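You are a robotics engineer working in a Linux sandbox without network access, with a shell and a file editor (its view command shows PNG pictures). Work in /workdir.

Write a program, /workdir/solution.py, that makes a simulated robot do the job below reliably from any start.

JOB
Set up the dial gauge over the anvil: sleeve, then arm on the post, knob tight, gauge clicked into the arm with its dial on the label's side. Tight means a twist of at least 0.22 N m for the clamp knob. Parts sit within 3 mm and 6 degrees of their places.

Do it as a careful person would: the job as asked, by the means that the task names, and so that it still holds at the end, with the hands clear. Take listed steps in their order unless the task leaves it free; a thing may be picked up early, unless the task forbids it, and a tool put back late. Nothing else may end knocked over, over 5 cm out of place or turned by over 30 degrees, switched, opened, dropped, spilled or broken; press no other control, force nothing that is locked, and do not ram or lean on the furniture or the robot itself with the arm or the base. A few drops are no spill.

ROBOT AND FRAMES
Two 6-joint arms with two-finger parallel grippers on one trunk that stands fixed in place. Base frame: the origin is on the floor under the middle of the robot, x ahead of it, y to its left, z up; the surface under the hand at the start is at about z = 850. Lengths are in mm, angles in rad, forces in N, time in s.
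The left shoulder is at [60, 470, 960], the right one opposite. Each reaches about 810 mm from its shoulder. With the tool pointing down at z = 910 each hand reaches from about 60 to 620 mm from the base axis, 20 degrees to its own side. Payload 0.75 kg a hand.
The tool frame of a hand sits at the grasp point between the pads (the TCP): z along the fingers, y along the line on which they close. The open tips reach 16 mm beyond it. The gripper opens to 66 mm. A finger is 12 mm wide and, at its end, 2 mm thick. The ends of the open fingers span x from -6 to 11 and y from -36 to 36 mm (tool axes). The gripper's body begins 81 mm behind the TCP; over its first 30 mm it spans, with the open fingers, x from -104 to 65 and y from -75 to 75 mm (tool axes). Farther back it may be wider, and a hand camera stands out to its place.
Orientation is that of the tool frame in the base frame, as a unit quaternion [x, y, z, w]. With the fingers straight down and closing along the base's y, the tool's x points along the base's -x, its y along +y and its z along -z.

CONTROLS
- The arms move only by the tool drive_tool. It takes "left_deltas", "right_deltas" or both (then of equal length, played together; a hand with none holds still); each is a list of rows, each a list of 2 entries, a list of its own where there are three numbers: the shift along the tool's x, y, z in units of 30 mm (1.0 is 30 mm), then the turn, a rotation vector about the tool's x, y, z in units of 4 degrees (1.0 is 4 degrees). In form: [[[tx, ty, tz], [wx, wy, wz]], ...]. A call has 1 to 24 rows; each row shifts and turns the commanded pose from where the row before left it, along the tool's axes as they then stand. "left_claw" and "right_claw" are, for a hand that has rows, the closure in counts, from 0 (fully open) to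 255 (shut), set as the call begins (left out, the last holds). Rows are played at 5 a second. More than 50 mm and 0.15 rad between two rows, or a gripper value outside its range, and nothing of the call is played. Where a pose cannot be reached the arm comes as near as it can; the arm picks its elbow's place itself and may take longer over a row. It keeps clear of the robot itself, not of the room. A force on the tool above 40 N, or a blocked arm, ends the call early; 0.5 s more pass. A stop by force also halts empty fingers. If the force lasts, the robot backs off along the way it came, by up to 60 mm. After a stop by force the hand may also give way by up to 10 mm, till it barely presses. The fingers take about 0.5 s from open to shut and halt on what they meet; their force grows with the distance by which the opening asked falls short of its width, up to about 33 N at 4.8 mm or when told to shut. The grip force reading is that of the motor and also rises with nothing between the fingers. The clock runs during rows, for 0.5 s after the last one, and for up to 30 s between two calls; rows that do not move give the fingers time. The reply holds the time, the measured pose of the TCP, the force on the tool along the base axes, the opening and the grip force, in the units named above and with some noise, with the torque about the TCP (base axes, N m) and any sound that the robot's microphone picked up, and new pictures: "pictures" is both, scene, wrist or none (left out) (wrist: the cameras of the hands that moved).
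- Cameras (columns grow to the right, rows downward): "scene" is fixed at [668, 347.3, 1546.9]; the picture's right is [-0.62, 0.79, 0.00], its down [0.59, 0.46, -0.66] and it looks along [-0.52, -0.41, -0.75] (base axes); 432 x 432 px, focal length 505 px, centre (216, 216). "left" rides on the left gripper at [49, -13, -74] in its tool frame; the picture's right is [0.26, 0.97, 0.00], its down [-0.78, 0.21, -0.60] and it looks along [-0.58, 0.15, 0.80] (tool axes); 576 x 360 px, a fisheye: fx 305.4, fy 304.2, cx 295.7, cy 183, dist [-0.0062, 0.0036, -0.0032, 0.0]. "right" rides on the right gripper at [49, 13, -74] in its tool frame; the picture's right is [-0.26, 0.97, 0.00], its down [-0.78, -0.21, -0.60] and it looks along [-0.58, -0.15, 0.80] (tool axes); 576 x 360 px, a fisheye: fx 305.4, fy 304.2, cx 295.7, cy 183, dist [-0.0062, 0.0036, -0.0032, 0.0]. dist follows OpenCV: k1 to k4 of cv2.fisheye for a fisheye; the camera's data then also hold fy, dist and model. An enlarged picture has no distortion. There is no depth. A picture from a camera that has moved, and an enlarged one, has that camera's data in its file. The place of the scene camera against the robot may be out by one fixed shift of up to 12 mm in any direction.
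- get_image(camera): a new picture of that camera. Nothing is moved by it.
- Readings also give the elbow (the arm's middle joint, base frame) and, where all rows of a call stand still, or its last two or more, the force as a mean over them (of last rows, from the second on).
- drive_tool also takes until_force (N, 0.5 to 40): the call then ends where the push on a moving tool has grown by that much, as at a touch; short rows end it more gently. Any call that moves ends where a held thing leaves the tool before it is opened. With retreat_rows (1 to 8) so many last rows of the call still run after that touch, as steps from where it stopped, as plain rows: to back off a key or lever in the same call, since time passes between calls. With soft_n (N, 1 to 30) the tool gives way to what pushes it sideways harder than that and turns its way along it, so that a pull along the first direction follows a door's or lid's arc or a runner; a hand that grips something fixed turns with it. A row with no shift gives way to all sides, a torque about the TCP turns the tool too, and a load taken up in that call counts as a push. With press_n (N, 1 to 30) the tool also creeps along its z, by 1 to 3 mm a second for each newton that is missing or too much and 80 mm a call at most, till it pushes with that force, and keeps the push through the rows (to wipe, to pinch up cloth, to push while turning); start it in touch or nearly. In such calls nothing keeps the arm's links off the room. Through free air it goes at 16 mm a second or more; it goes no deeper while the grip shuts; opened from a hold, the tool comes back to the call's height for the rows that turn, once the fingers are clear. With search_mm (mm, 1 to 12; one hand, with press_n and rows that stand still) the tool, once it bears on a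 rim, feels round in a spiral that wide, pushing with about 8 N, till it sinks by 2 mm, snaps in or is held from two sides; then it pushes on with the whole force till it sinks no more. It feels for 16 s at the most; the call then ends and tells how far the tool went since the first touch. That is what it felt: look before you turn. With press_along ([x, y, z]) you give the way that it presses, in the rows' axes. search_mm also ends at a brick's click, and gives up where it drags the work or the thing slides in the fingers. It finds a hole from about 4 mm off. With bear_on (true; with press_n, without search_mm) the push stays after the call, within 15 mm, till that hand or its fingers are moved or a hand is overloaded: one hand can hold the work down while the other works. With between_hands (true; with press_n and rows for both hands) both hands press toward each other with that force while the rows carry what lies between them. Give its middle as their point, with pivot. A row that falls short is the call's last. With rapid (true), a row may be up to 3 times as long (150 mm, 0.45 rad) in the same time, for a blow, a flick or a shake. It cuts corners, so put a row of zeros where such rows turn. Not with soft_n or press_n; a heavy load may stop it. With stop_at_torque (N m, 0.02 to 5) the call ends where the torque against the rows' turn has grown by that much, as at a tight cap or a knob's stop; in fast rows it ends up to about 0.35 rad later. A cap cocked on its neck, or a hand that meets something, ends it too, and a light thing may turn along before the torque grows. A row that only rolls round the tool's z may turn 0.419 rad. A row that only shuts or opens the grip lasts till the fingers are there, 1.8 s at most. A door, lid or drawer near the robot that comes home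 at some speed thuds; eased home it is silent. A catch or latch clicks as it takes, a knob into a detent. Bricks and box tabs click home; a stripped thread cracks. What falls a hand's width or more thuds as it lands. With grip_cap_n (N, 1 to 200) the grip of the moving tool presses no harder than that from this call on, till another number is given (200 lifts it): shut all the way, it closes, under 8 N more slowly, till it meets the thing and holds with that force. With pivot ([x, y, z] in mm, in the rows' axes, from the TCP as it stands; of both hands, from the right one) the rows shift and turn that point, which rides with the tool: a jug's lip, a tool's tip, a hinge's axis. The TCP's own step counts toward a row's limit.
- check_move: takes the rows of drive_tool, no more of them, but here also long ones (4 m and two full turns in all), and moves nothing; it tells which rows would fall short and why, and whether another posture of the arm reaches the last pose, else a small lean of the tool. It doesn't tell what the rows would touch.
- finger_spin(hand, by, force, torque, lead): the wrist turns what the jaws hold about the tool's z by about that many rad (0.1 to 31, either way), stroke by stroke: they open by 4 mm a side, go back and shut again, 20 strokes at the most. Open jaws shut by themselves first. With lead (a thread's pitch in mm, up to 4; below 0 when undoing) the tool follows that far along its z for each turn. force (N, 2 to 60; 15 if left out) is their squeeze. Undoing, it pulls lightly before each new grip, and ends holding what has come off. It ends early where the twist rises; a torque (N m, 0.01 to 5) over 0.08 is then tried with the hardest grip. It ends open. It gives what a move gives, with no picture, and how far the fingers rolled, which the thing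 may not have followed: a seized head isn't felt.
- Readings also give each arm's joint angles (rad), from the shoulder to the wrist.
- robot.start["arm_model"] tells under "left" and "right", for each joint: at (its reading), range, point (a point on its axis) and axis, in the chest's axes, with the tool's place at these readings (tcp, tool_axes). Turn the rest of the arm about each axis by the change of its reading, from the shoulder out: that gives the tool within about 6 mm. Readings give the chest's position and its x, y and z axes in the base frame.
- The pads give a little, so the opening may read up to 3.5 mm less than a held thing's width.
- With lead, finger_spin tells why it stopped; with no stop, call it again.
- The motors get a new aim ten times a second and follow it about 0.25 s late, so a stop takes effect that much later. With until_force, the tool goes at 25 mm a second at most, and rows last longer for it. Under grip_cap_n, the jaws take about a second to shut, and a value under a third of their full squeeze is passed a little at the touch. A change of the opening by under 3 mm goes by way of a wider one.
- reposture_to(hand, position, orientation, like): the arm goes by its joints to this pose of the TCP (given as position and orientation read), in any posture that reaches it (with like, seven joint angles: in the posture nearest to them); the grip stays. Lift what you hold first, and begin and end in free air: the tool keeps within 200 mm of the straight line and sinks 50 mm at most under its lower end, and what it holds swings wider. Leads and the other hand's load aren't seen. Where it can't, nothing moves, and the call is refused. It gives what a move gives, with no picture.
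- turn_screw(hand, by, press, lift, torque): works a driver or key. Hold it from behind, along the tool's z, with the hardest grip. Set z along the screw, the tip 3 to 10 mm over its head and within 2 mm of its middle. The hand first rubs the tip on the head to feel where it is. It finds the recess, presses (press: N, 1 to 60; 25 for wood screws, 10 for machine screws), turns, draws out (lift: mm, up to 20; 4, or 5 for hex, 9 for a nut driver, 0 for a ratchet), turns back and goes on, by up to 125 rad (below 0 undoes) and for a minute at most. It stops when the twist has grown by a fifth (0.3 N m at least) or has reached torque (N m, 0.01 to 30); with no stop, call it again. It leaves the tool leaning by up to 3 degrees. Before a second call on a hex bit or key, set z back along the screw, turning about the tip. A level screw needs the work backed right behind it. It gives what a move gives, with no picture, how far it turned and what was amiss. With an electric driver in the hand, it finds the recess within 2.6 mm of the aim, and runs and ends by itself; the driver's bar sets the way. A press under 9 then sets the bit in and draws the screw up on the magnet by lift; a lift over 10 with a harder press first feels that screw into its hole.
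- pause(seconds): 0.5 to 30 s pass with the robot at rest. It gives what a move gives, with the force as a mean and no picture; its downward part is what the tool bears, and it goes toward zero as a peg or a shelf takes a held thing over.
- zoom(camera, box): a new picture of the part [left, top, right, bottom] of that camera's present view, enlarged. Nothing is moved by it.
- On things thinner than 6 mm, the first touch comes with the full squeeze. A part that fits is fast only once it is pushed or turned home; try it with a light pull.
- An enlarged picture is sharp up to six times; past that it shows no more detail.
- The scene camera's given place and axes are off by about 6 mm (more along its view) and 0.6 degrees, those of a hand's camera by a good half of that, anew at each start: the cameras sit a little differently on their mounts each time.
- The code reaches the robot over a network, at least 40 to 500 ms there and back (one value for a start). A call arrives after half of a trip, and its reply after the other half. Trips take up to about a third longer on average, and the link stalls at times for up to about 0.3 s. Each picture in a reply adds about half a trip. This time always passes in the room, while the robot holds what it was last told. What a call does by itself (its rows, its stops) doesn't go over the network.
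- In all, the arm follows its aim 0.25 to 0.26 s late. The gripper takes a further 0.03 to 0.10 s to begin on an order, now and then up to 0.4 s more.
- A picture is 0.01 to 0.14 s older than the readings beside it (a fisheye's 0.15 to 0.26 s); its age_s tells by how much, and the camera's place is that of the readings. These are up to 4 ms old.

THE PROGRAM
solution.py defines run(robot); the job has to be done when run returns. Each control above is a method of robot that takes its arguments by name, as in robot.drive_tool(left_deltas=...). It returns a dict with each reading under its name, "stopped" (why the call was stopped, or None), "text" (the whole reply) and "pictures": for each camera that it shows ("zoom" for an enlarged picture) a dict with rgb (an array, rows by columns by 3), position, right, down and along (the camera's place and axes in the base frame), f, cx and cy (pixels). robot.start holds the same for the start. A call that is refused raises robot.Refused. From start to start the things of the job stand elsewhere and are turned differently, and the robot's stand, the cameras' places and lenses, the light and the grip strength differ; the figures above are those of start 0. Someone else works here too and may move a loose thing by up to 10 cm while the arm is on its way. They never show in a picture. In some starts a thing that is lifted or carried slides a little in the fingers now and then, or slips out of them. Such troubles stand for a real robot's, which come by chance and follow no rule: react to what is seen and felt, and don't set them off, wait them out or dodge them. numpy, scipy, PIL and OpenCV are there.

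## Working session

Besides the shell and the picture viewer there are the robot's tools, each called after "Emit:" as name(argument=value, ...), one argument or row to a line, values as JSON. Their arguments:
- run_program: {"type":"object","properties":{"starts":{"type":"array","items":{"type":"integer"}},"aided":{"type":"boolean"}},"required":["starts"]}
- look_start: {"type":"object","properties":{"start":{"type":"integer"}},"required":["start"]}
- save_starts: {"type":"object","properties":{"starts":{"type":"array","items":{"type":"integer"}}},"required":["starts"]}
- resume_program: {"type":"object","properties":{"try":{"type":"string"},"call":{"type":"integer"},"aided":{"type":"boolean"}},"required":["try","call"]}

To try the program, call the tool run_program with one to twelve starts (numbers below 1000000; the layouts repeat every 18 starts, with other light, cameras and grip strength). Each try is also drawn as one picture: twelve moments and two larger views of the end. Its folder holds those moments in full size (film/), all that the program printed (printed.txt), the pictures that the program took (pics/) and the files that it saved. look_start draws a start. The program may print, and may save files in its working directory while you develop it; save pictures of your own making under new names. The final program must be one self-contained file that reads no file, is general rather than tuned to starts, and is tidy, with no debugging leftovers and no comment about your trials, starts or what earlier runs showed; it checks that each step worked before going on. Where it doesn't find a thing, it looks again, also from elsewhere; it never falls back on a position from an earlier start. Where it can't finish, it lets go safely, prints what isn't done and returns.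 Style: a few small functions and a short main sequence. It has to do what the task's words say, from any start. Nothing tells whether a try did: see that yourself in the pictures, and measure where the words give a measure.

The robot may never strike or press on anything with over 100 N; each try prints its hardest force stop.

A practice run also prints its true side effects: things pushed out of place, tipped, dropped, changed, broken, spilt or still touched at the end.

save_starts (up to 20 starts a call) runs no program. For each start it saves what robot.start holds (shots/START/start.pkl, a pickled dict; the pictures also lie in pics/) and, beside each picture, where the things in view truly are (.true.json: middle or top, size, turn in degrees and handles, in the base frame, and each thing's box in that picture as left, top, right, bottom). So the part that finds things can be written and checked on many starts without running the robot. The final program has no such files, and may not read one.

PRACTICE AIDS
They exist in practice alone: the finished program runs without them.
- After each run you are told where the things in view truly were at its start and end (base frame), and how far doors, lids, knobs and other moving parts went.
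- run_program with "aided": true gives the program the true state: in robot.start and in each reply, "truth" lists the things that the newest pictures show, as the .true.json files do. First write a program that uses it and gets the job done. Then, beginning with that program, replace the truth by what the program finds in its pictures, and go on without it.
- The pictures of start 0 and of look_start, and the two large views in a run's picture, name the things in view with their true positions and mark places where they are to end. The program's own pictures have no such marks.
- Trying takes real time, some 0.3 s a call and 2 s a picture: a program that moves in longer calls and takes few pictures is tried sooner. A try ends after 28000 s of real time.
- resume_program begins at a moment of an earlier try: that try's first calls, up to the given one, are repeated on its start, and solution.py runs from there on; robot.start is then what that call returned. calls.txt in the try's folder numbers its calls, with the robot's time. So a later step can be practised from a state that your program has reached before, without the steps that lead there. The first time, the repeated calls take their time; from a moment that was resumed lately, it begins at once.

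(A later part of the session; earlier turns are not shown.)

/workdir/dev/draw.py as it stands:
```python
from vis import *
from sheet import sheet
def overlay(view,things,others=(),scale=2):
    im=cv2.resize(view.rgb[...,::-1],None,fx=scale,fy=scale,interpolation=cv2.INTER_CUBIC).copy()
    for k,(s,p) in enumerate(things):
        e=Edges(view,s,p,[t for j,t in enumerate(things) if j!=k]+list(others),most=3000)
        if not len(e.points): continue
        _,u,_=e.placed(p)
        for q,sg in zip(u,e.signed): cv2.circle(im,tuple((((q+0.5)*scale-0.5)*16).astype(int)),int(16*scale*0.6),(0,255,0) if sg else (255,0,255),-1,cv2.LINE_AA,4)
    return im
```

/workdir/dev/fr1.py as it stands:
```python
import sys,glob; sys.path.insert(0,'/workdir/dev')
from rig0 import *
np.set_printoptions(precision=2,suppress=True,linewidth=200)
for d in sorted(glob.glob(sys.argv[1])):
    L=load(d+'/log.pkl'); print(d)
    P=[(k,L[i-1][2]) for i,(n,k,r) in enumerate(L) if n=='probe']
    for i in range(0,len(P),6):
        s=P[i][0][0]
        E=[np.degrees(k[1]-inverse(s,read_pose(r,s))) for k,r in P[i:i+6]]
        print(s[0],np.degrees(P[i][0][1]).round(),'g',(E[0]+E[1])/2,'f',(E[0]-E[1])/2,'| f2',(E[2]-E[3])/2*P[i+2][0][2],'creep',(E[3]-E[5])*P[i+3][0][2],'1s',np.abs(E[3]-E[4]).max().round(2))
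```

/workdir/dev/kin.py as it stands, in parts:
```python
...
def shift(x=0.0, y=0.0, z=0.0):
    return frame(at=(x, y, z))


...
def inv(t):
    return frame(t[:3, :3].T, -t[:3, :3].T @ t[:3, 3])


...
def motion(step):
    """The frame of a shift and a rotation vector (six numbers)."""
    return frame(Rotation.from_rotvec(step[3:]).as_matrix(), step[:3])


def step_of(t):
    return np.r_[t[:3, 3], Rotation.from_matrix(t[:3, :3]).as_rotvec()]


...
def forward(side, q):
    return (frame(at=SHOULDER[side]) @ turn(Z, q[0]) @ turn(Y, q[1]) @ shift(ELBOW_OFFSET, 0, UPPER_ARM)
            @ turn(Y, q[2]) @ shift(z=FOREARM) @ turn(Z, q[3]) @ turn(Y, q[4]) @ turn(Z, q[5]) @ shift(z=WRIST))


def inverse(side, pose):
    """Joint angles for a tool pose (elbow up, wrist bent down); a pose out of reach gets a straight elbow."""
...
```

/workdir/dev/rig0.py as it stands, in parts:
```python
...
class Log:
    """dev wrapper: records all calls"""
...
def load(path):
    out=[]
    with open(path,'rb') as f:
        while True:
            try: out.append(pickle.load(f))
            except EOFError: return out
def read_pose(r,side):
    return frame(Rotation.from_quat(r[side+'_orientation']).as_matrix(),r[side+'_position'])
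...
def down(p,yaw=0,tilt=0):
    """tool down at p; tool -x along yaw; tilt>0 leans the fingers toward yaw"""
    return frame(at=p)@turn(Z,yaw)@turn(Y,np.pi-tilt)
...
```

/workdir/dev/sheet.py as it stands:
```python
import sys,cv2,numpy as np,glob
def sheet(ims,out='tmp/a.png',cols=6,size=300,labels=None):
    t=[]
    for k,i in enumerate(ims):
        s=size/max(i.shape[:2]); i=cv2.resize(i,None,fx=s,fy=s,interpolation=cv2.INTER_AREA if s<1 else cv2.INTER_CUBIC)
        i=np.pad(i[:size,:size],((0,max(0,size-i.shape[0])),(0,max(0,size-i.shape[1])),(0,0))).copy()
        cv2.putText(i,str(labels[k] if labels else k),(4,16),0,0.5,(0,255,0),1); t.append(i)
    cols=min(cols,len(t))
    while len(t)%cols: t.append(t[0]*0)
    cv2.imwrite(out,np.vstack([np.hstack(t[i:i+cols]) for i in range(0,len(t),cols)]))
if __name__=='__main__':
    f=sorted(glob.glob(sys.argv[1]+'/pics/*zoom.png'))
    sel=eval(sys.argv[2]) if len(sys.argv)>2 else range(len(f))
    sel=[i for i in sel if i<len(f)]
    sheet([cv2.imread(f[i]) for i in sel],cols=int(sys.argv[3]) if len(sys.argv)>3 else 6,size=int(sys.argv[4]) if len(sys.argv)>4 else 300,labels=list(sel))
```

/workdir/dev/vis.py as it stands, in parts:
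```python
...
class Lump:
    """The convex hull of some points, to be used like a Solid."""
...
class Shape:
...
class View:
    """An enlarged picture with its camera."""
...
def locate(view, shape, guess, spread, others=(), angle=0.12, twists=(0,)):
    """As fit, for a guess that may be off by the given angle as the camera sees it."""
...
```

```bash
cd /workdir; python3 dev/fr1.py 'runs/008*'
```

```text
runs/008_start11
l [-42.  -5. 107.   1.  80. -42.] g [-0.13  0.14 -0.3   0.24  0.15  0.  ] f [0.18 0.59 0.39 0.24 0.16 0.32] | f2 [0.4  0.58 0.53 0.22 0.15 0.36] creep [ 0.03  0.    0.12 -0.01 -0.04 -0.09] 1s 0.11
l [-60.  26.  64.   1.  92.  -2.] g [ 0.06 -0.38  0.1  -0.26 -0.07  0.04] f [0.3  0.75 0.48 0.18 0.08 0.21] | f2 [0.19 0.77 0.55 0.09 0.17 0.15] creep [0.06 0.1  0.24 0.06 0.04 0.06] 1s 0.07
l [-51.  31.  58.   1.  79.   1.] g [-0.04 -0.65  0.23 -0.03 -0.27  0.07] f [0.26 0.84 0.41 0.07 0.11 0.23] | f2 [0.21 0.78 0.46 0.05 0.13 0.05] creep [ 0.1   0.23  0.49  0.11  0.3  -0.05] 1s 0.18
l [-48.   5. 110.  59.  45. -85.] g [ 0.1  -0.04 -0.24  0.17 -0.05  0.31] f [ 0.26  0.58  0.51  0.07 -0.03  0.21] | f2 [0.32 0.61 0.36 0.42 0.15 0.49] creep [0.21 0.21 0.15 0.58 0.16 0.43] 1s 0.45
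r [ 43.  -5. 107.   1.  80.  43.] g [ 0.13  0.14 -0.34 -0.46  0.14  0.22] f [0.29 0.53 0.57 0.11 0.28 0.4 ] | f2 [0.25 0.62 0.66 0.1  0.26 0.09] creep [-0.02  0.13  0.34 -0.08  0.12 -0.15] 1s 0.12
r [61. 26. 64.  1. 92.  4.] g [-0.01 -0.21 -0.34  0.01  0.15 -0.  ] f [ 0.32  0.67  0.62 -0.04  0.05  0.23] | f2 [0.3  0.76 0.49 0.18 0.01 0.3 ] creep [ 0.06  0.06  0.05  0.04 -0.16  0.06] 1s 0.14
r [52. 31. 58.  1. 79.  0.] g [ 0.03 -0.39 -0.17 -0.09  0.05 -0.  ] f [0.24 0.84 0.38 0.1  0.2  0.29] | f2 [0.38 1.1  0.86 0.37 0.45 0.38] creep [ 0.11  0.03  0.07  0.19 -0.17  0.17] 1s 0.12
r [ 50.   5. 110. -58.  45.  86.] g [-0.   -0.06 -0.39 -0.23  0.18 -0.41] f [0.35 0.6  0.42 0.29 0.31 0.24] | f2 [0.29 0.56 0.51 0.1  0.09 0.2 ] creep [0.08 0.02 0.26 0.22 0.01 0.2 ] 1s 0.19
runs/008_start2
l [-42.  -5. 107.   1.  80. -42.] g [-0.22  0.19 -0.4   0.49  0.27 -0.26] f [0.33 0.45 0.5  0.16 0.12 0.38] | f2 [0.45 0.5  0.5  0.26 0.07 0.48] creep [0.19 0.15 0.38 0.08 0.15 0.09] 1s 0.3
l [-60.  26.  64.   1.  92.  -2.] g [ 0.07 -0.23 -0.03 -0.13 -0.08  0.23] f [ 0.19  0.88 -0.03  0.3   0.47  0.18] | f2 [0.38 0.75 0.46 0.29 0.1  0.25] creep [ 0.06  0.05  0.13  0.06 -0.01  0.06] 1s 0.19
l [-51.  31.  58.   1.  79.   1.] g [ 0.03 -0.71  0.53  0.01 -0.4   0.33] f [ 0.22  1.04 -0.02  0.16  0.45  0.21] | f2 [0.26 0.83 0.54 0.14 0.25 0.19] creep [ 0.01  0.11  0.3  -0.11  0.12 -0.05] 1s 0.12
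l [-48.   5. 110.  59.  45. -85.] g [-0.01  0.11 -0.29  0.54  0.12  0.25] f [0.26 0.77 0.21 0.25 0.18 0.22] | f2 [ 0.27  0.52  0.38  0.12 -0.01  0.19] creep [0.07 0.08 0.09 0.36 0.04 0.3 ] 1s 0.46
r [ 43.  -5. 107.   1.  80.  43.] g [ 0.    0.05 -0.2  -0.34  0.15  0.01] f [0.23 0.63 0.26 0.24 0.38 0.25] | f2 [ 0.35  0.35  0.33  0.16 -0.    0.26] creep [ 0.01  0.12  0.25 -0.    0.13  0.  ] 1s 0.06
r [61. 26. 64.  1. 92.  4.] g [ 0.03 -0.29 -0.08  0.02  0.09 -0.04] f [0.24 0.97 0.18 0.07 0.26 0.23] | f2 [0.31 0.87 0.67 0.25 0.32 0.32] creep [0.08 0.09 0.16 0.1  0.01 0.08] 1s 0.16
r [52. 31. 58.  1. 79.  0.] g [ 0.11 -0.64  0.7  -0.21 -0.51  0.04] f [ 0.29  0.96 -0.01 -0.01  0.26  0.3 ] | f2 [0.21 0.82 0.39 0.05 0.08 0.24] creep [0.03 0.13 0.25 0.01 0.13 0.03] 1s 0.08
r [ 50.   5. 110. -58.  45.  86.] g [ 0.14 -0.11 -0.23 -0.27  0.29 -0.12] f [ 0.16  0.61  0.51  0.15 -0.01  0.33] | f2 [0.27 0.69 0.6  0.24 0.12 0.34] creep [ 0.1   0.04  0.21  0.31 -0.02  0.24] 1s 0.34
runs/008_start7
l [-42.  -5. 107.   1.  80. -42.] g [-0.11  0.33 -0.43  0.33  0.25 -0.05] f [0.25 0.44 0.58 0.24 0.04 0.22] | f2 [0.39 0.37 0.36 0.22 0.1  0.52] creep [0.18 0.18 0.32 0.25 0.21 0.34] 1s 0.38
l [-60.  26.  64.   1.  92.  -2.] g [ 0.09 -0.29 -0.1  -0.1   0.01  0.28] f [0.2  0.77 0.41 0.21 0.28 0.07] | f2 [ 0.17  0.8   0.62 -0.02  0.27  0.23] creep [0.03 0.1  0.28 0.06 0.08 0.03] 1s 0.13
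l [-51.  31.  58.   1.  79.   1.] g [-0.06 -0.48  0.09  0.03 -0.13  0.05] f [0.17 0.88 0.34 0.15 0.29 0.13] | f2 [0.24 0.85 0.57 0.19 0.17 0.18] creep [ 0.06  0.05  0.21  0.05  0.05 -0.09] 1s 0.13
l [-48.   5. 110.  59.  45. -85.] g [-0.04  0.07 -0.34  0.37  0.03  0.07] f [0.29 0.62 0.56 0.34 0.   0.03] | f2 [ 0.27  0.56  0.36  0.43 -0.03  0.5 ] creep [ 0.09 -0.    0.14  0.09 -0.02 -0.02] 1s 0.17
r [ 43.  -5. 107.   1.  80.  43.] g [-0.01  0.09 -0.5  -0.26  0.48  0.15] f [0.36 0.42 0.58 0.16 0.19 0.23] | f2 [0.51 0.58 0.61 0.27 0.27 0.37] creep [ 0.07  0.14  0.27 -0.    0.13 -0.05] 1s 0.14
r [61. 26. 64.  1. 92.  4.] g [ 0.11 -0.43 -0.02 -0.07  0.02  0.25] f [ 0.28  0.96 -0.16  0.14  0.5   0.22] | f2 [0.44 0.6  0.29 0.21 0.02 0.32] creep [ 0.08  0.09  0.22  0.1   0.07 -0.02] 1s 0.16
r [52. 31. 58.  1. 79.  0.] g [ 0.24 -0.78  0.56 -0.4  -0.36  0.42] f [0.35 0.92 0.2  0.11 0.22 0.37] | f2 [0.38 0.75 0.56 0.26 0.3  0.35] creep [ 0.1  -0.07 -0.05  0.19 -0.18  0.11] 1s 0.13
r [ 50.   5. 110. -58.  45.  86.] g [-0.02 -0.23 -0.15  0.09  0.1  -0.59] f [0.36 0.74 0.25 0.33 0.18 0.02] | f2 [0.39 0.62 0.6  0.3  0.12 0.4 ] creep [ 0.09  0.06  0.18 -0.04  0.04 -0.  ] 1s 0.1
```

```bash
cd /workdir; cat > dev/fr2.py <<'E'
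import sys,glob; sys.path.insert(0,'/workdir/dev')
from rig0 import *
np.set_printoptions(precision=2,suppress=True,linewidth=200)
for d in sorted(glob.glob(sys.argv[1]))[:2]:
    L=load(d+'/log.pkl'); print(d)
    P=[(k,L[i-1][2]) for i,(n,k,r) in enumerate(L) if n=='probe']
    for i in range(0,len(P),6):
        s=P[i][0][0]
        E=[np.degrees(k[1]-k[3]) for k,r in P[i:i+6]]
        print(s[0],np.degrees(P[i][0][1]).round(),'g',(E[0]+E[1])/2,'f',(E[0]-E[1])/2,'| f2',(E[2]-E[3])/2*P[i+2][0][2],'creep',(E[3]-E[5])*P[i+3][0][2],'1s',np.abs(E[3]-E[4]).max().round(2))
for k,r in P[3:6]: print(r['text'])
print(np.std([step_of(inv(forward(k[0],k[3]))@read_pose(r,k[0])) for k,r in P[:24]],0)*[1,1,1,57,57,57],np.mean([step_of(inv(forward(k[0],k[3]))@read_pose(r,k[0])) for k,r in P[:24]],0)*[1,1,1,57,57,57])
E
python3 dev/fr2.py 'runs/008*'
```

```text
runs/008_start11Traceback (most recent call last):
  File "/workdir/dev/fr2.py", line 9, in <module>
    E=[np.degrees(k[1]-k[3]) for k,r in P[i:i+6]]
                  ~~~~^~~~~
ValueError: operands could not be broadcast together with shapes (6,) (7,) 
```

```bash
cd /workdir; python3 - <<'E'
import sys,glob; sys.path.insert(0,'/workdir/dev')
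from rig0 import *
L=load('runs/008_start11/log.pkl')
P=[(k,L[i-1][2]) for i,(n,k,r) in enumerate(L) if n=='probe']
for k,r in P[3:6]: print(r['text']); print(r['left_orientation'],r['left_position'],r['left_joint angles'],k[1].round(3))
E
```

```text
t: 15.2
left_position: [298.7, 250.9, 1009.2]
left_orientation: [-0.001, 1.0, 0.004, -0.002]
left_contact_force: [-4.5, 4.5, -1.9]
left_wrist_torque: [-0.08, -0.03, -0.07]
left_width: 66.0
left_grasp_force: 0.1
left_joint angles: [0.745, -0.094, 0.0, 1.852, -0.003, 1.395, 0.745]
left_elbow: [83.2, 449.1, 1263.9]
right_position: [250.1, -330.0, 1078.7]
right_orientation: [0.002, 1.0, 0.005, -0.001]
right_contact_force: [3.3, 2.3, 3.0]
right_wrist_torque: [-0.07, -0.01, -0.07]
right_width: 66.0
right_grasp_force: 0.0
right_joint angles: [0.627, -0.408, 0.0, 1.913, 0.01, 1.632, 0.628]
right_elbow: [7.9, -507.9, 1259.1]
left joints allow a turn about the tool's z of: [3.665, -2.269]
chest position: [-0.1, -0.0, 959.9]
chest axes: [[1.0, 0.0, 0.0], [0.0, 1.0, 0.0], [0.0, 0.0, 1.0]]
[-0.001, 1.0, 0.004, -0.002] [298.7, 250.9, 1009.2] [0.745, -0.094, 0.0, 1.852, -0.003, 1.395, 0.745] [-0.754 -0.084  1.837  0.012  1.4   -0.754]
t: 16.8
left_position: [298.9, 250.7, 1009.5]
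left_orientation: [0.0, 1.0, 0.004, -0.002]
left_contact_force: [-3.3, 4.2, -3.0]
left_mean force: [-3.89, 4.5, -2.68]
left_wrist_torque: [-0.12, -0.04, -0.06]
left_width: 66.0
left_grasp_force: 0.0
left_joint angles: [0.745, -0.094, 0.0, 1.85, -0.003, 1.395, 0.745]
left_elbow: [83.2, 449.1, 1263.9]
right_position: [250.0, -330.1, 1078.6]
right_orientation: [0.002, 1.0, 0.005, -0.001]
right_contact_force: [3.0, 2.8, 1.5]
right_mean force: [2.4, 3.11, 1.94]
right_wrist_torque: [-0.05, 0.01, -0.12]
right_width: 66.0
right_grasp_force: 0.2
right_joint angles: [0.627, -0.408, 0.0, 1.913, 0.01, 1.632, 0.628]
right_elbow: [7.9, -507.9, 1259.1]
chest position: [-0.1, -0.0, 959.9]
chest axes: [[1.0, 0.0, 0.0], [0.0, 1.0, 0.0], [0.0, 0.0, 1.0]]
[0.0, 1.0, 0.004, -0.002] [298.9, 250.7, 1009.5] [0.745, -0.094, 0.0, 1.85, -0.003, 1.395, 0.745] [-0.754 -0.084  1.837  0.012  1.4   -0.754]
t: 21.4
left_position: [299.1, 250.3, 1009.8]
left_orientation: [0.0, 1.0, 0.003, -0.001]
left_contact_force: [-3.2, 3.4, -2.0]
left_mean force: [-3.36, 3.89, -2.02]
left_wrist_torque: [-0.1, -0.02, -0.05]
left_width: 66.0
left_grasp_force: 0.0
left_joint angles: [0.745, -0.094, 0.0, 1.848, -0.003, 1.396, 0.745]
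left_elbow: [83.2, 449.1, 1263.9]
right_position: [249.8, -330.5, 1078.6]
right_orientation: [0.002, 1.0, 0.005, -0.001]
right_contact_force: [1.7, 2.4, 1.3]
right_mean force: [2.08, 2.84, 1.45]
right_wrist_torque: [-0.05, -0.02, -0.08]
right_width: 66.0
right_grasp_force: 0.0
right_joint angles: [0.625, -0.408, 0.0, 1.915, 0.01, 1.632, 0.628]
right_elbow: [7.9, -507.9, 1259.1]
chest position: [-0.1, -0.0, 959.9]
chest axes: [[1.0, 0.0, 0.0], [0.0, 1.0, 0.0], [0.0, 0.0, 1.0]]
[0.0, 1.0, 0.003, -0.001] [299.1, 250.3, 1009.8] [0.745, -0.094, 0.0, 1.848, -0.003, 1.396, 0.745] [-0.754 -0.084  1.837  0.012  1.4   -0.754]
```

```bash
cd /workdir; sed -i "s/E=\[np.degrees(k\[1\]-k\[3\]) for k,r in P\[i:i+6\]\]/E=[np.degrees(k[1]-J(k)) for k,r in P[i:i+6]]/; s/forward(k\[0\],k\[3\])/forward(k[0],J(k))/g; /print(r\['text'\])/d" dev/fr2.py; sed -i "3a J=lambda k: k[3][[0,1,3,4,5,6]]*([-1,1,1,-1,1,-1] if k[0]=='left' else 1)" dev/fr2.py; python3 dev/fr2.py 'runs/008*'
```

```text
runs/008_start11
l [-42.  -5. 107.   1.  80. -42.] g [-0.11  0.1  -0.23  0.26  0.11 -0.05] f [0.18 0.61 0.38 0.27 0.18 0.24] | f2 [0.36 0.56 0.56 0.21 0.13 0.41] creep [-0.    0.    0.23  0.    0.06 -0.  ] 1s 0.11
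l [-60.  26.  64.   1.  92.  -2.] g [ 0.02 -0.39  0.12 -0.26 -0.18 -0.07] f [0.3  0.79 0.44 0.16 0.1  0.21] | f2 [0.18 0.76 0.56 0.1  0.16 0.13] creep [-0.    0.    0.17  0.    0.   -0.  ] 1s 0.11
l [-51.  31.  58.   1.  79.   1.] g [-0.06 -0.64  0.26  0.03 -0.39  0.03] f [0.24 0.79 0.41 0.01 0.16 0.21] | f2 [0.21 0.76 0.41 0.1  0.1  0.13] creep [0.11 0.17 0.23 0.06 0.11 0.11] 1s 0.11
l [-48.   5. 110.  59.  45. -85.] g [ 0.1  -0.05 -0.22  0.36 -0.11  0.04] f [0.27 0.59 0.5  0.01 0.04 0.24] | f2 [0.3  0.59 0.38 0.3  0.16 0.41] creep [0.17 0.17 0.17 0.46 0.23 0.29] 1s 0.4
r [ 43.  -5. 107.   1.  80.  43.] g [ 0.05  0.15 -0.4  -0.43  0.11  0.25] f [0.24 0.56 0.56 0.16 0.3  0.33] | f2 [0.3  0.61 0.64 0.16 0.3  0.21] creep [0.06 0.   0.17 0.11 0.11 0.11] 1s 0.11
r [61. 26. 64.  1. 92.  4.] g [-0.02 -0.25 -0.28  0.06  0.05  0.07] f [0.3  0.76 0.56 0.07 0.04 0.21] | f2 [ 0.3   0.7   0.44  0.16 -0.04  0.27] creep [-0.    0.11  0.17  0.    0.    0.11] 1s 0.11
r [52. 31. 58.  1. 79.  0.] g [ 0.04 -0.5  -0.06 -0.12 -0.13 -0.  ] f [0.21 0.87 0.38 0.21 0.18 0.24] | f2 [0.3  1.04 0.76 0.3  0.36 0.36] creep [-0.    0.11  0.17  0.11  0.    0.11] 1s 0.11
r [ 50.   5. 110. -58.  45.  86.] g [-0.02 -0.05 -0.39 -0.25  0.21 -0.3 ] f [0.36 0.59 0.38 0.3  0.24 0.21] | f2 [0.3  0.56 0.56 0.1  0.04 0.21] creep [-0.    0.11  0.34  0.    0.   -0.  ] 1s 0.11
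runs/008_start2
l [-42.  -5. 107.   1.  80. -42.] g [-0.25  0.15 -0.4   0.54  0.19 -0.37] f [0.33 0.44 0.44 0.16 0.1  0.44] | f2 [0.44 0.53 0.56 0.18 0.13 0.38] creep [ 0.06  0.11  0.4   0.    0.17 -0.  ] 1s 0.29
l [-60.  26.  64.   1.  92.  -2.] g [ 0.05 -0.19  0.   -0.14 -0.15  0.19] f [0.21 0.81 0.1  0.27 0.36 0.13] | f2 [0.36 0.76 0.44 0.24 0.04 0.24] creep [ 0.11  0.11  0.17  0.    0.   -0.  ] 1s 0.06
l [-51.  31.  58.   1.  79.   1.] g [ 0.08 -0.7   0.55  0.   -0.45  0.26] f [0.21 1.07 0.01 0.21 0.38 0.21] | f2 [0.3  0.79 0.5  0.24 0.21 0.24] creep [0.11 0.06 0.23 0.   0.   0.06] 1s 0.11
l [-48.   5. 110.  59.  45. -85.] g [ 0.02  0.13 -0.25  0.51  0.04  0.18] f [0.24 0.76 0.24 0.27 0.18 0.21] | f2 [0.3  0.56 0.44 0.07 0.04 0.1 ] creep [0.11 0.11 0.23 0.23 0.11 0.17] 1s 0.23
r [ 43.  -5. 107.   1.  80.  43.] g [ 0.05  0.01 -0.14 -0.4   0.05  0.17] f [0.24 0.59 0.3  0.18 0.36 0.24] | f2 [ 0.33  0.36  0.3   0.21 -0.04  0.24] creep [-0.    0.    0.11  0.11  0.    0.11] 1s 0.0
r [61. 26. 64.  1. 92.  4.] g [ 0.01 -0.25 -0.11  0.06  0.05 -0.05] f [0.27 0.93 0.21 0.07 0.27 0.21] | f2 [0.3  0.9  0.7  0.18 0.36 0.3 ] creep [0.06 0.06 0.23 0.   0.   0.06] 1s 0.11
r [52. 31. 58.  1. 79.  0.] g [ 0.12 -0.64  0.75 -0.2  -0.59  0.06] f [0.3  0.9  0.1  0.01 0.13 0.3 ] | f2 [0.21 0.81 0.3  0.04 0.07 0.16] creep [-0.    0.11  0.06  0.11  0.11 -0.  ] 1s 0.11
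r [ 50.   5. 110. -58.  45.  86.] g [ 0.15 -0.1  -0.22 -0.31  0.29 -0.1 ] f [0.18 0.64 0.5  0.13 0.04 0.3 ] | f2 [0.24 0.73 0.61 0.21 0.13 0.24] creep [0.11 0.06 0.23 0.34 0.06 0.11] 1s 0.23
[0.24 0.34 0.34 0.05 0.06 0.06] [-0.09  0.01 -0.04  0.01 -0.05 -0.07]
```

```bash
cd /workdir
cat > dev/hand1.py <<'E'
from rig0 import *
class Hand:
    def __init__(s,robot,side):
        s.robot,s.side=robot,side; s.r=robot.start; s.cmd=read_pose(s.r,side)
        s.bias=np.zeros(6); s.sense=np.zeros(6); s.anchor=inverse(side,s.cmd); s.aim=s.anchor
    @property
    def pose(s): return read_pose(s.r,s.side)
    def follow(s,qs,**k):
        rows=[]
        for q in qs:
            go=q-s.anchor; mv=(go*s.sense>0)|(abs(go)>0.002)
            s.sense=np.where(mv,np.sign(go),s.sense); s.anchor=np.where(mv,q,s.anchor); s.aim=q
            play=np.radians([.27,.58+.5*q[1],.45,.15,.17,.25])
            p=forward(s.side,q+s.bias+play*s.sense)
            d=step_of(inv(s.cmd)@p); rows.append([(d[:3]/30).tolist(),(d[3:]/np.radians(4)).tolist()]); s.cmd=p
        for i in range(0,len(rows),24):
            s.r=s.robot.drive_tool(**{s.side+'_deltas':rows[i:i+24]},**k)
            assert not s.r['stopped'],s.r['text']
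    def swing(s,goal):
        a,b=s.aim,inverse(s.side,goal); n=int(np.abs(b-a).max()/0.04)+1
        s.follow([a+(b-a)*t for t in np.linspace(0,1,n+1)[1:]]+[b])
    def line(s,goal,step=5):
        a=forward(s.side,s.aim); d=step_of(inv(a)@goal); n=int(np.linalg.norm(d[:3])/step)+1
        s.follow([inverse(s.side,a@motion(d*t)) for t in np.linspace(0,1,n+1)[1:]])
    def settle(s,goal,back):
        q=inverse(s.side,goal); sg=np.where(inverse(s.side,shift(z=-10)@goal)>=q,1,-1)
        s.follow([q-sg*back*t for t in (1,1,.5,0,0)])
        s.bias+=q-inverse(s.side,s.pose)
E
cat > solution.py <<'E'
import sys; sys.path.insert(0,'/workdir/dev')
from hand1 import *
np.set_printoptions(precision=1,suppress=True,linewidth=200,floatmode='fixed',sign=' ')
def run(robot):
    robot=Log(robot); f=open('out.txt','w')
    H={s:Hand(robot,s) for s in ('left','right')}
    for s in H: H[s].swing(down([250,330*(1 if s=='left' else -1),1080],0))
    back=np.radians([.35,.5,.5,.4,.4,.4])
    for s in H:
        sg=1 if s=='left' else -1; h=H[s]
        for p,yaw,tilt in [((300,sg*250,1010),0,0),((300,sg*50,1010),-sg*1.0,0),((405,sg*40,1010),-sg*.9,.25),((450,sg*200,1010),0,.9)]:
            g=down(p,yaw,tilt); h.swing(g); out=[h.pose[:3,3]-p]
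            for i in range(3): h.settle(g,back); out.append(h.pose[:3,3]-p)
            g=shift(1.5,-1,0)@g; h.settle(g,back); out.append(h.pose[:3,3]-g[:3,3])
            for dz in (-8,-25,30):
                g=shift(z=dz)@g; h.line(g); out.append(h.pose[:3,3]-g[:3,3])
            print(s[0],*out,file=f)
        h.swing(down([250,330*sg,1080],0))
    f.close()
E
```

```text
(no output)
```

Emit:
run_program(
  starts=[11,2],
  aided=true,
)

```text
start 11: the program ran to its end; ended at 149 s after 72 calls; force stops 0; side effects: none; picture: runs/009_start11/film.png
truly, at the start (base frame, mm): height sleeve middle [427.0, 196.0, 867.0], turned 167.0 degrees; gauge arm middle [268.0, -18.0, 859.0], turned 88.0 degrees; clamp knob middle [319.0, -136.0, 863.0], turned 53.0 degrees; dial gauge middle [374.0, 37.0, 860.0], turned -102.0 degrees; gauge stand middle [405.0, -85.0, 902.0], turned -90.0 degrees; gauge rest middle [390.0, -220.0, 876.0], turned -90.0 degrees; parts scale tare button middle [514.0, 45.0, 869.0], slid to -0.0 (shut 0.0, open 2.0); gap gauge middle [550.0, 248.0, 882.0], turned -82.0 degrees; gauge block middle [520.0, 320.0, 884.0], turned -90.0 degrees; granite surface plate middle [550.0, 280.0, 865.0], turned -90.0 degrees; gauge block middle [547.0, 320.0, 884.0], turned -87.0 degrees; lot card middle [535.0, -65.0, 851.0], turned -86.0 degrees; gauge block middle [574.0, 320.0, 884.0], turned -84.0 degrees; parts scale middle [600.0, 100.0, 859.0], turned -90.0 degrees; ink pad middle [600.0, -200.0, 858.0], turned -90.0 degrees; short shim middle [645.0, 264.0, 851.0], turned -93.0 degrees
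truly, at the end (base frame, mm): height sleeve middle [427.0, 196.0, 867.0], turned 167.0 degrees; gauge arm middle [268.0, -18.0, 859.0], turned 88.0 degrees; clamp knob middle [319.0, -136.0, 863.0], turned 53.0 degrees; dial gauge middle [374.0, 37.0, 860.0], turned -102.0 degrees; gauge rest middle [390.0, -220.0, 876.0], turned -90.0 degrees; gauge block middle [520.0, 320.0, 884.0], turned -90.0 degrees; gauge stand middle [405.0, -85.0, 902.0], turned -90.0 degrees; gauge block middle [547.0, 320.0, 884.0], turned -87.0 degrees; gap gauge middle [550.0, 248.0, 882.0], turned -82.0 degrees; granite surface plate middle [550.0, 280.0, 865.0], turned -90.0 degrees; gauge block middle [574.0, 320.0, 884.0], turned -84.0 degrees; ink pad middle [600.0, -200.0, 858.0], turned -90.0 degrees; parts scale tare button middle [514.0, 45.0, 869.0], slid to -0.0 (shut 0.0, open 2.0)
truly, parts that move: parts scale tare button slides from 0 (shut) to 2 (open) mm: -0 at the start, -0 to -0 on the way, -0 at the end

start 2: the program ran to its end; ended at 145 s after 72 calls; force stops 0; side effects: none; picture: runs/009_start2/film.png
truly, at the start (base frame, mm): height sleeve middle [304.0, 110.0, 867.0], turned -25.0 degrees; gauge arm middle [285.0, 21.0, 859.0], turned 20.0 degrees; clamp knob middle [261.0, -82.0, 863.0], turned -175.0 degrees; dial gauge middle [330.0, -111.0, 860.0], turned -179.0 degrees; gauge stand middle [405.0, -85.0, 902.0], turned -90.0 degrees; gauge rest middle [390.0, -220.0, 876.0], turned -90.0 degrees; parts scale tare button middle [514.0, 45.0, 869.0], slid to -0.0 (shut 0.0, open 2.0); lot card middle [535.0, -65.0, 851.0], turned -86.0 degrees; gap gauge middle [550.0, 248.0, 882.0], turned -82.0 degrees; parts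 scale middle [600.0, 100.0, 859.0], turned -90.0 degrees; granite surface plate middle [550.0, 280.0, 865.0], turned -90.0 degrees; ink pad middle [600.0, -200.0, 858.0], turned -90.0 degrees; gauge block middle [574.0, 320.0, 884.0], turned -84.0 degrees
truly, at the end (base frame, mm): height sleeve middle [304.0, 110.0, 867.0], turned -25.0 degrees; gauge arm middle [285.0, 21.0, 859.0], turned 20.0 degrees; clamp knob middle [261.0, -82.0, 863.0], turned -175.0 degrees; dial gauge middle [330.0, -111.0, 860.0], turned -179.0 degrees; gauge rest middle [390.0, -220.0, 876.0], turned -90.0 degrees; gauge stand middle [405.0, -85.0, 902.0], turned -90.0 degrees; gap gauge middle [550.0, 248.0, 882.0], turned -82.0 degrees; granite surface plate middle [550.0, 280.0, 865.0], turned -90.0 degrees; gauge block middle [574.0, 320.0, 884.0], turned -84.0 degrees; ink pad middle [600.0, -200.0, 858.0], turned -90.0 degrees; parts scale tare button middle [514.0, 45.0, 869.0], slid to -0.0 (shut 0.0, open 2.0)
truly, parts that move: parts scale tare button slides from 0 (shut) to 2 (open) mm: -0 at the start, -0 to -0 on the way, -0 at the end
```

```bash
cd /workdir; cat runs/009*/out.txt
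```

```text
l [-1.5 -0.3 -1.3] [ 0.1  0.3 -1.0] [ 0.3 -0.2  0.3] [-0.6  0.5 -0.5] [ 0.4 -1.2  0.2] [-0.4  1.0  0.0] [-0.2  1.4 -0.2] [-0.6  1.8 -0.2]
l [ 0.6  0.2 -2.3] [ 0.7  0.0 -1.6] [ 0.4  0.1  0.0] [-0.3  0.5  0.5] [-0.3 -0.1 -0.1] [ 0.5  0.2  0.9] [ 1.4 -0.4 -1.3] [ 0.4  0.2 -0.5]
l [ 2.0  0.2 -1.8] [ 0.0 -0.4 -1.5] [ 0.2  0.1  0.2] [-0.2  0.0  0.0] [ 0.0  0.0 -0.6] [ 0.1  0.1  0.9] [-0.1  0.0 -0.2] [-0.4  0.3  0.9]
l [-1.5  1.3  1.8] [-1.6  0.0  1.9] [ 0.7  0.7 -0.3] [-1.0  1.2 -2.5] [ 0.2 -1.1  2.0] [ 0.4 -0.5  0.9] [ 1.0 -0.2  1.3] [ 0.9  2.1  0.7]
r [-1.1 -0.4 -1.5] [-0.8 -0.2 -0.2] [ 0.1  0.1 -0.8] [ 0.1  0.2  0.2] [-0.4 -0.3 -0.6] [ 0.1  0.0  1.1] [ 0.0  0.5  0.8] [-0.7 -0.3  0.2]
r [-0.2  0.3 -3.9] [ 0.0  1.3 -1.2] [ 0.3 -0.2 -0.7] [ 0.4  0.3  0.2] [ 0.9 -1.3  0.4] [-1.5  0.9  3.5] [-1.4  0.8 -0.9] [-2.3  0.8  0.1]
r [ 0.4  0.9 -3.0] [-1.0  1.3 -2.5] [-0.8 -0.5  0.3] [ 0.9 -0.6  0.9] [-0.7  1.1 -0.1] [-0.9  1.3  0.1] [-0.9  0.6 -0.5] [-2.1 -0.2  1.1]
r [-1.8  0.5  1.5] [-1.7 -0.3  0.1] [ 0.2  0.8  0.9] [-0.5  0.2 -0.2] [ 0.7 -1.2  0.4] [-0.6  1.1 -0.3] [-0.4  1.5  0.2] [-0.8 -0.2 -0.8]
l [-0.7  0.0 -0.3] [-0.9 -0.1 -0.7] [ 1.2  0.8 -0.5] [ 0.2 -0.5  0.3] [-1.1 -0.3  0.2] [ 0.4  0.1  0.1] [ 0.0  0.3 -0.5] [ 0.1  1.5  0.4]
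l [ 0.2  0.4 -1.8] [ 0.9  0.0 -0.8] [-0.4  0.1  0.1] [-0.6 -0.8 -0.6] [ 0.3  0.4  0.5] [ 0.8  0.4 -0.1] [ 1.0  0.1 -1.4] [ 1.2  0.2 -0.5]
l [ 0.0  0.4 -3.3] [-0.4 -1.0 -1.1] [ 0.5  0.3 -0.7] [ 0.1  0.3  0.2] [ 0.4 -0.8  0.6] [-0.2  0.8  0.2] [ 0.1  0.7 -1.6] [-0.2  1.8  0.8]
l [-3.1  0.9  1.2] [-3.2  0.6  0.7] [-0.6  0.0 -2.2] [ 1.0  0.4  1.3] [ 0.0 -0.7  0.3] [-0.3  0.2  0.7] [ 0.8  0.0  1.0] [ 0.8  2.7  2.0]
r [-0.1  1.1 -0.5] [-0.3  0.2 -1.3] [-0.2 -0.1  0.0] [-0.6 -0.6 -1.1] [-0.2  1.1 -0.3] [-0.4  1.4  1.3] [-0.7  1.3  1.5] [-1.5  0.3  1.4]
r [ 1.4 -1.6 -0.5] [ 0.4 -0.3  0.1] [ 0.7 -0.1 -0.2] [ 0.9 -0.6  0.1] [-0.3 -1.1 -0.3] [-1.4  0.9  3.7] [-1.1  1.4 -0.7] [-1.4  1.5  1.3]
r [ 0.0  1.7 -1.7] [-1.2  1.2 -1.7] [ 0.7  1.3 -0.8] [-0.3 -1.0  1.2] [ 0.4 -0.3 -0.7] [-0.5  1.0  2.7] [-0.9  0.8 -0.1] [-1.7  0.7  0.8]
r [ 0.1 -1.0  2.6] [-1.0  0.5  1.2] [ 0.3  0.1  0.2] [-0.3 -0.8  1.6] [ 1.1 -0.7 -0.8] [-0.4  0.7  0.6] [-0.9  2.1  2.4] [-2.1  3.2  2.0]
```

```bash
cd /workdir; python3 - <<'E'
import sys,glob; sys.path.insert(0,'/workdir/dev')
from rig0 import *
from draw import *
L=load('runs/006_start3/log.pkl')
for n,k,r in L:
    if n=='drive_tool':
        for s in ('left','right'):
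            if s+'_claw' in k: print(s,k[s+'_claw'],r[s+'_width'],r[s+'_grasp_force'],len(k[s+'_deltas']))
def fingers(w,z1):
    c=np.array([(x,y,z) for z in (16,z1) for d in [(16-z)/30] for x in (-1.3-10.25*d,9.07+5.43*d) for y in (2.7*d,15.1*d+.01)])
    return Shape(*[Lump((c+[0,w/2,0])*[1,s,1],'dark') for s in (1,-1)])
ims=[]
st=L[0][2]
for i,(n,k,r) in enumerate(L):
    if n=='fingers':
        w=L[i-1][2][k+'_width']; v=View(L[i+1][2]['pictures']['zoom']); g=inv(View(st['pictures'][k]).pose)@read_pose(st,k)
        if w>10:
            q,s=locate(v,fingers(w,-14),g,[3,3,3,.005,.005,.005],angle=.08); print(k,w,s,L[i+1][1]); ims.append(overlay(v,[(fingers(w,-55),q)]))
for k in ('left','right'):
    ims.append(st['pictures'][k]['rgb'][...,::-1])
sheet(ims,cols=4,size=450)
E
```

```text
left 0 66.0 0.0 4
left 130 32.0 0.0 4
left 255 0.0 25.0 4
left 0 66.0 0.1 6
right 0 66.0 0.0 4
right 130 32.0 0.0 4
right 255 0.0 24.9 4
right 0 65.8 0.0 8
left 66.0 0.651250275174959 {'camera': 'left', 'box': [120, 60, 470, 300]}
left 32.0 0.6049492145995508 {'camera': 'left', 'box': [120, 60, 470, 300]}
right 66.0 0.6812016560314398 {'camera': 'right', 'box': [120, 60, 470, 300]}
right 32.0 0.46326590820570684 {'camera': 'right', 'box': [120, 60, 470, 300]}
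```

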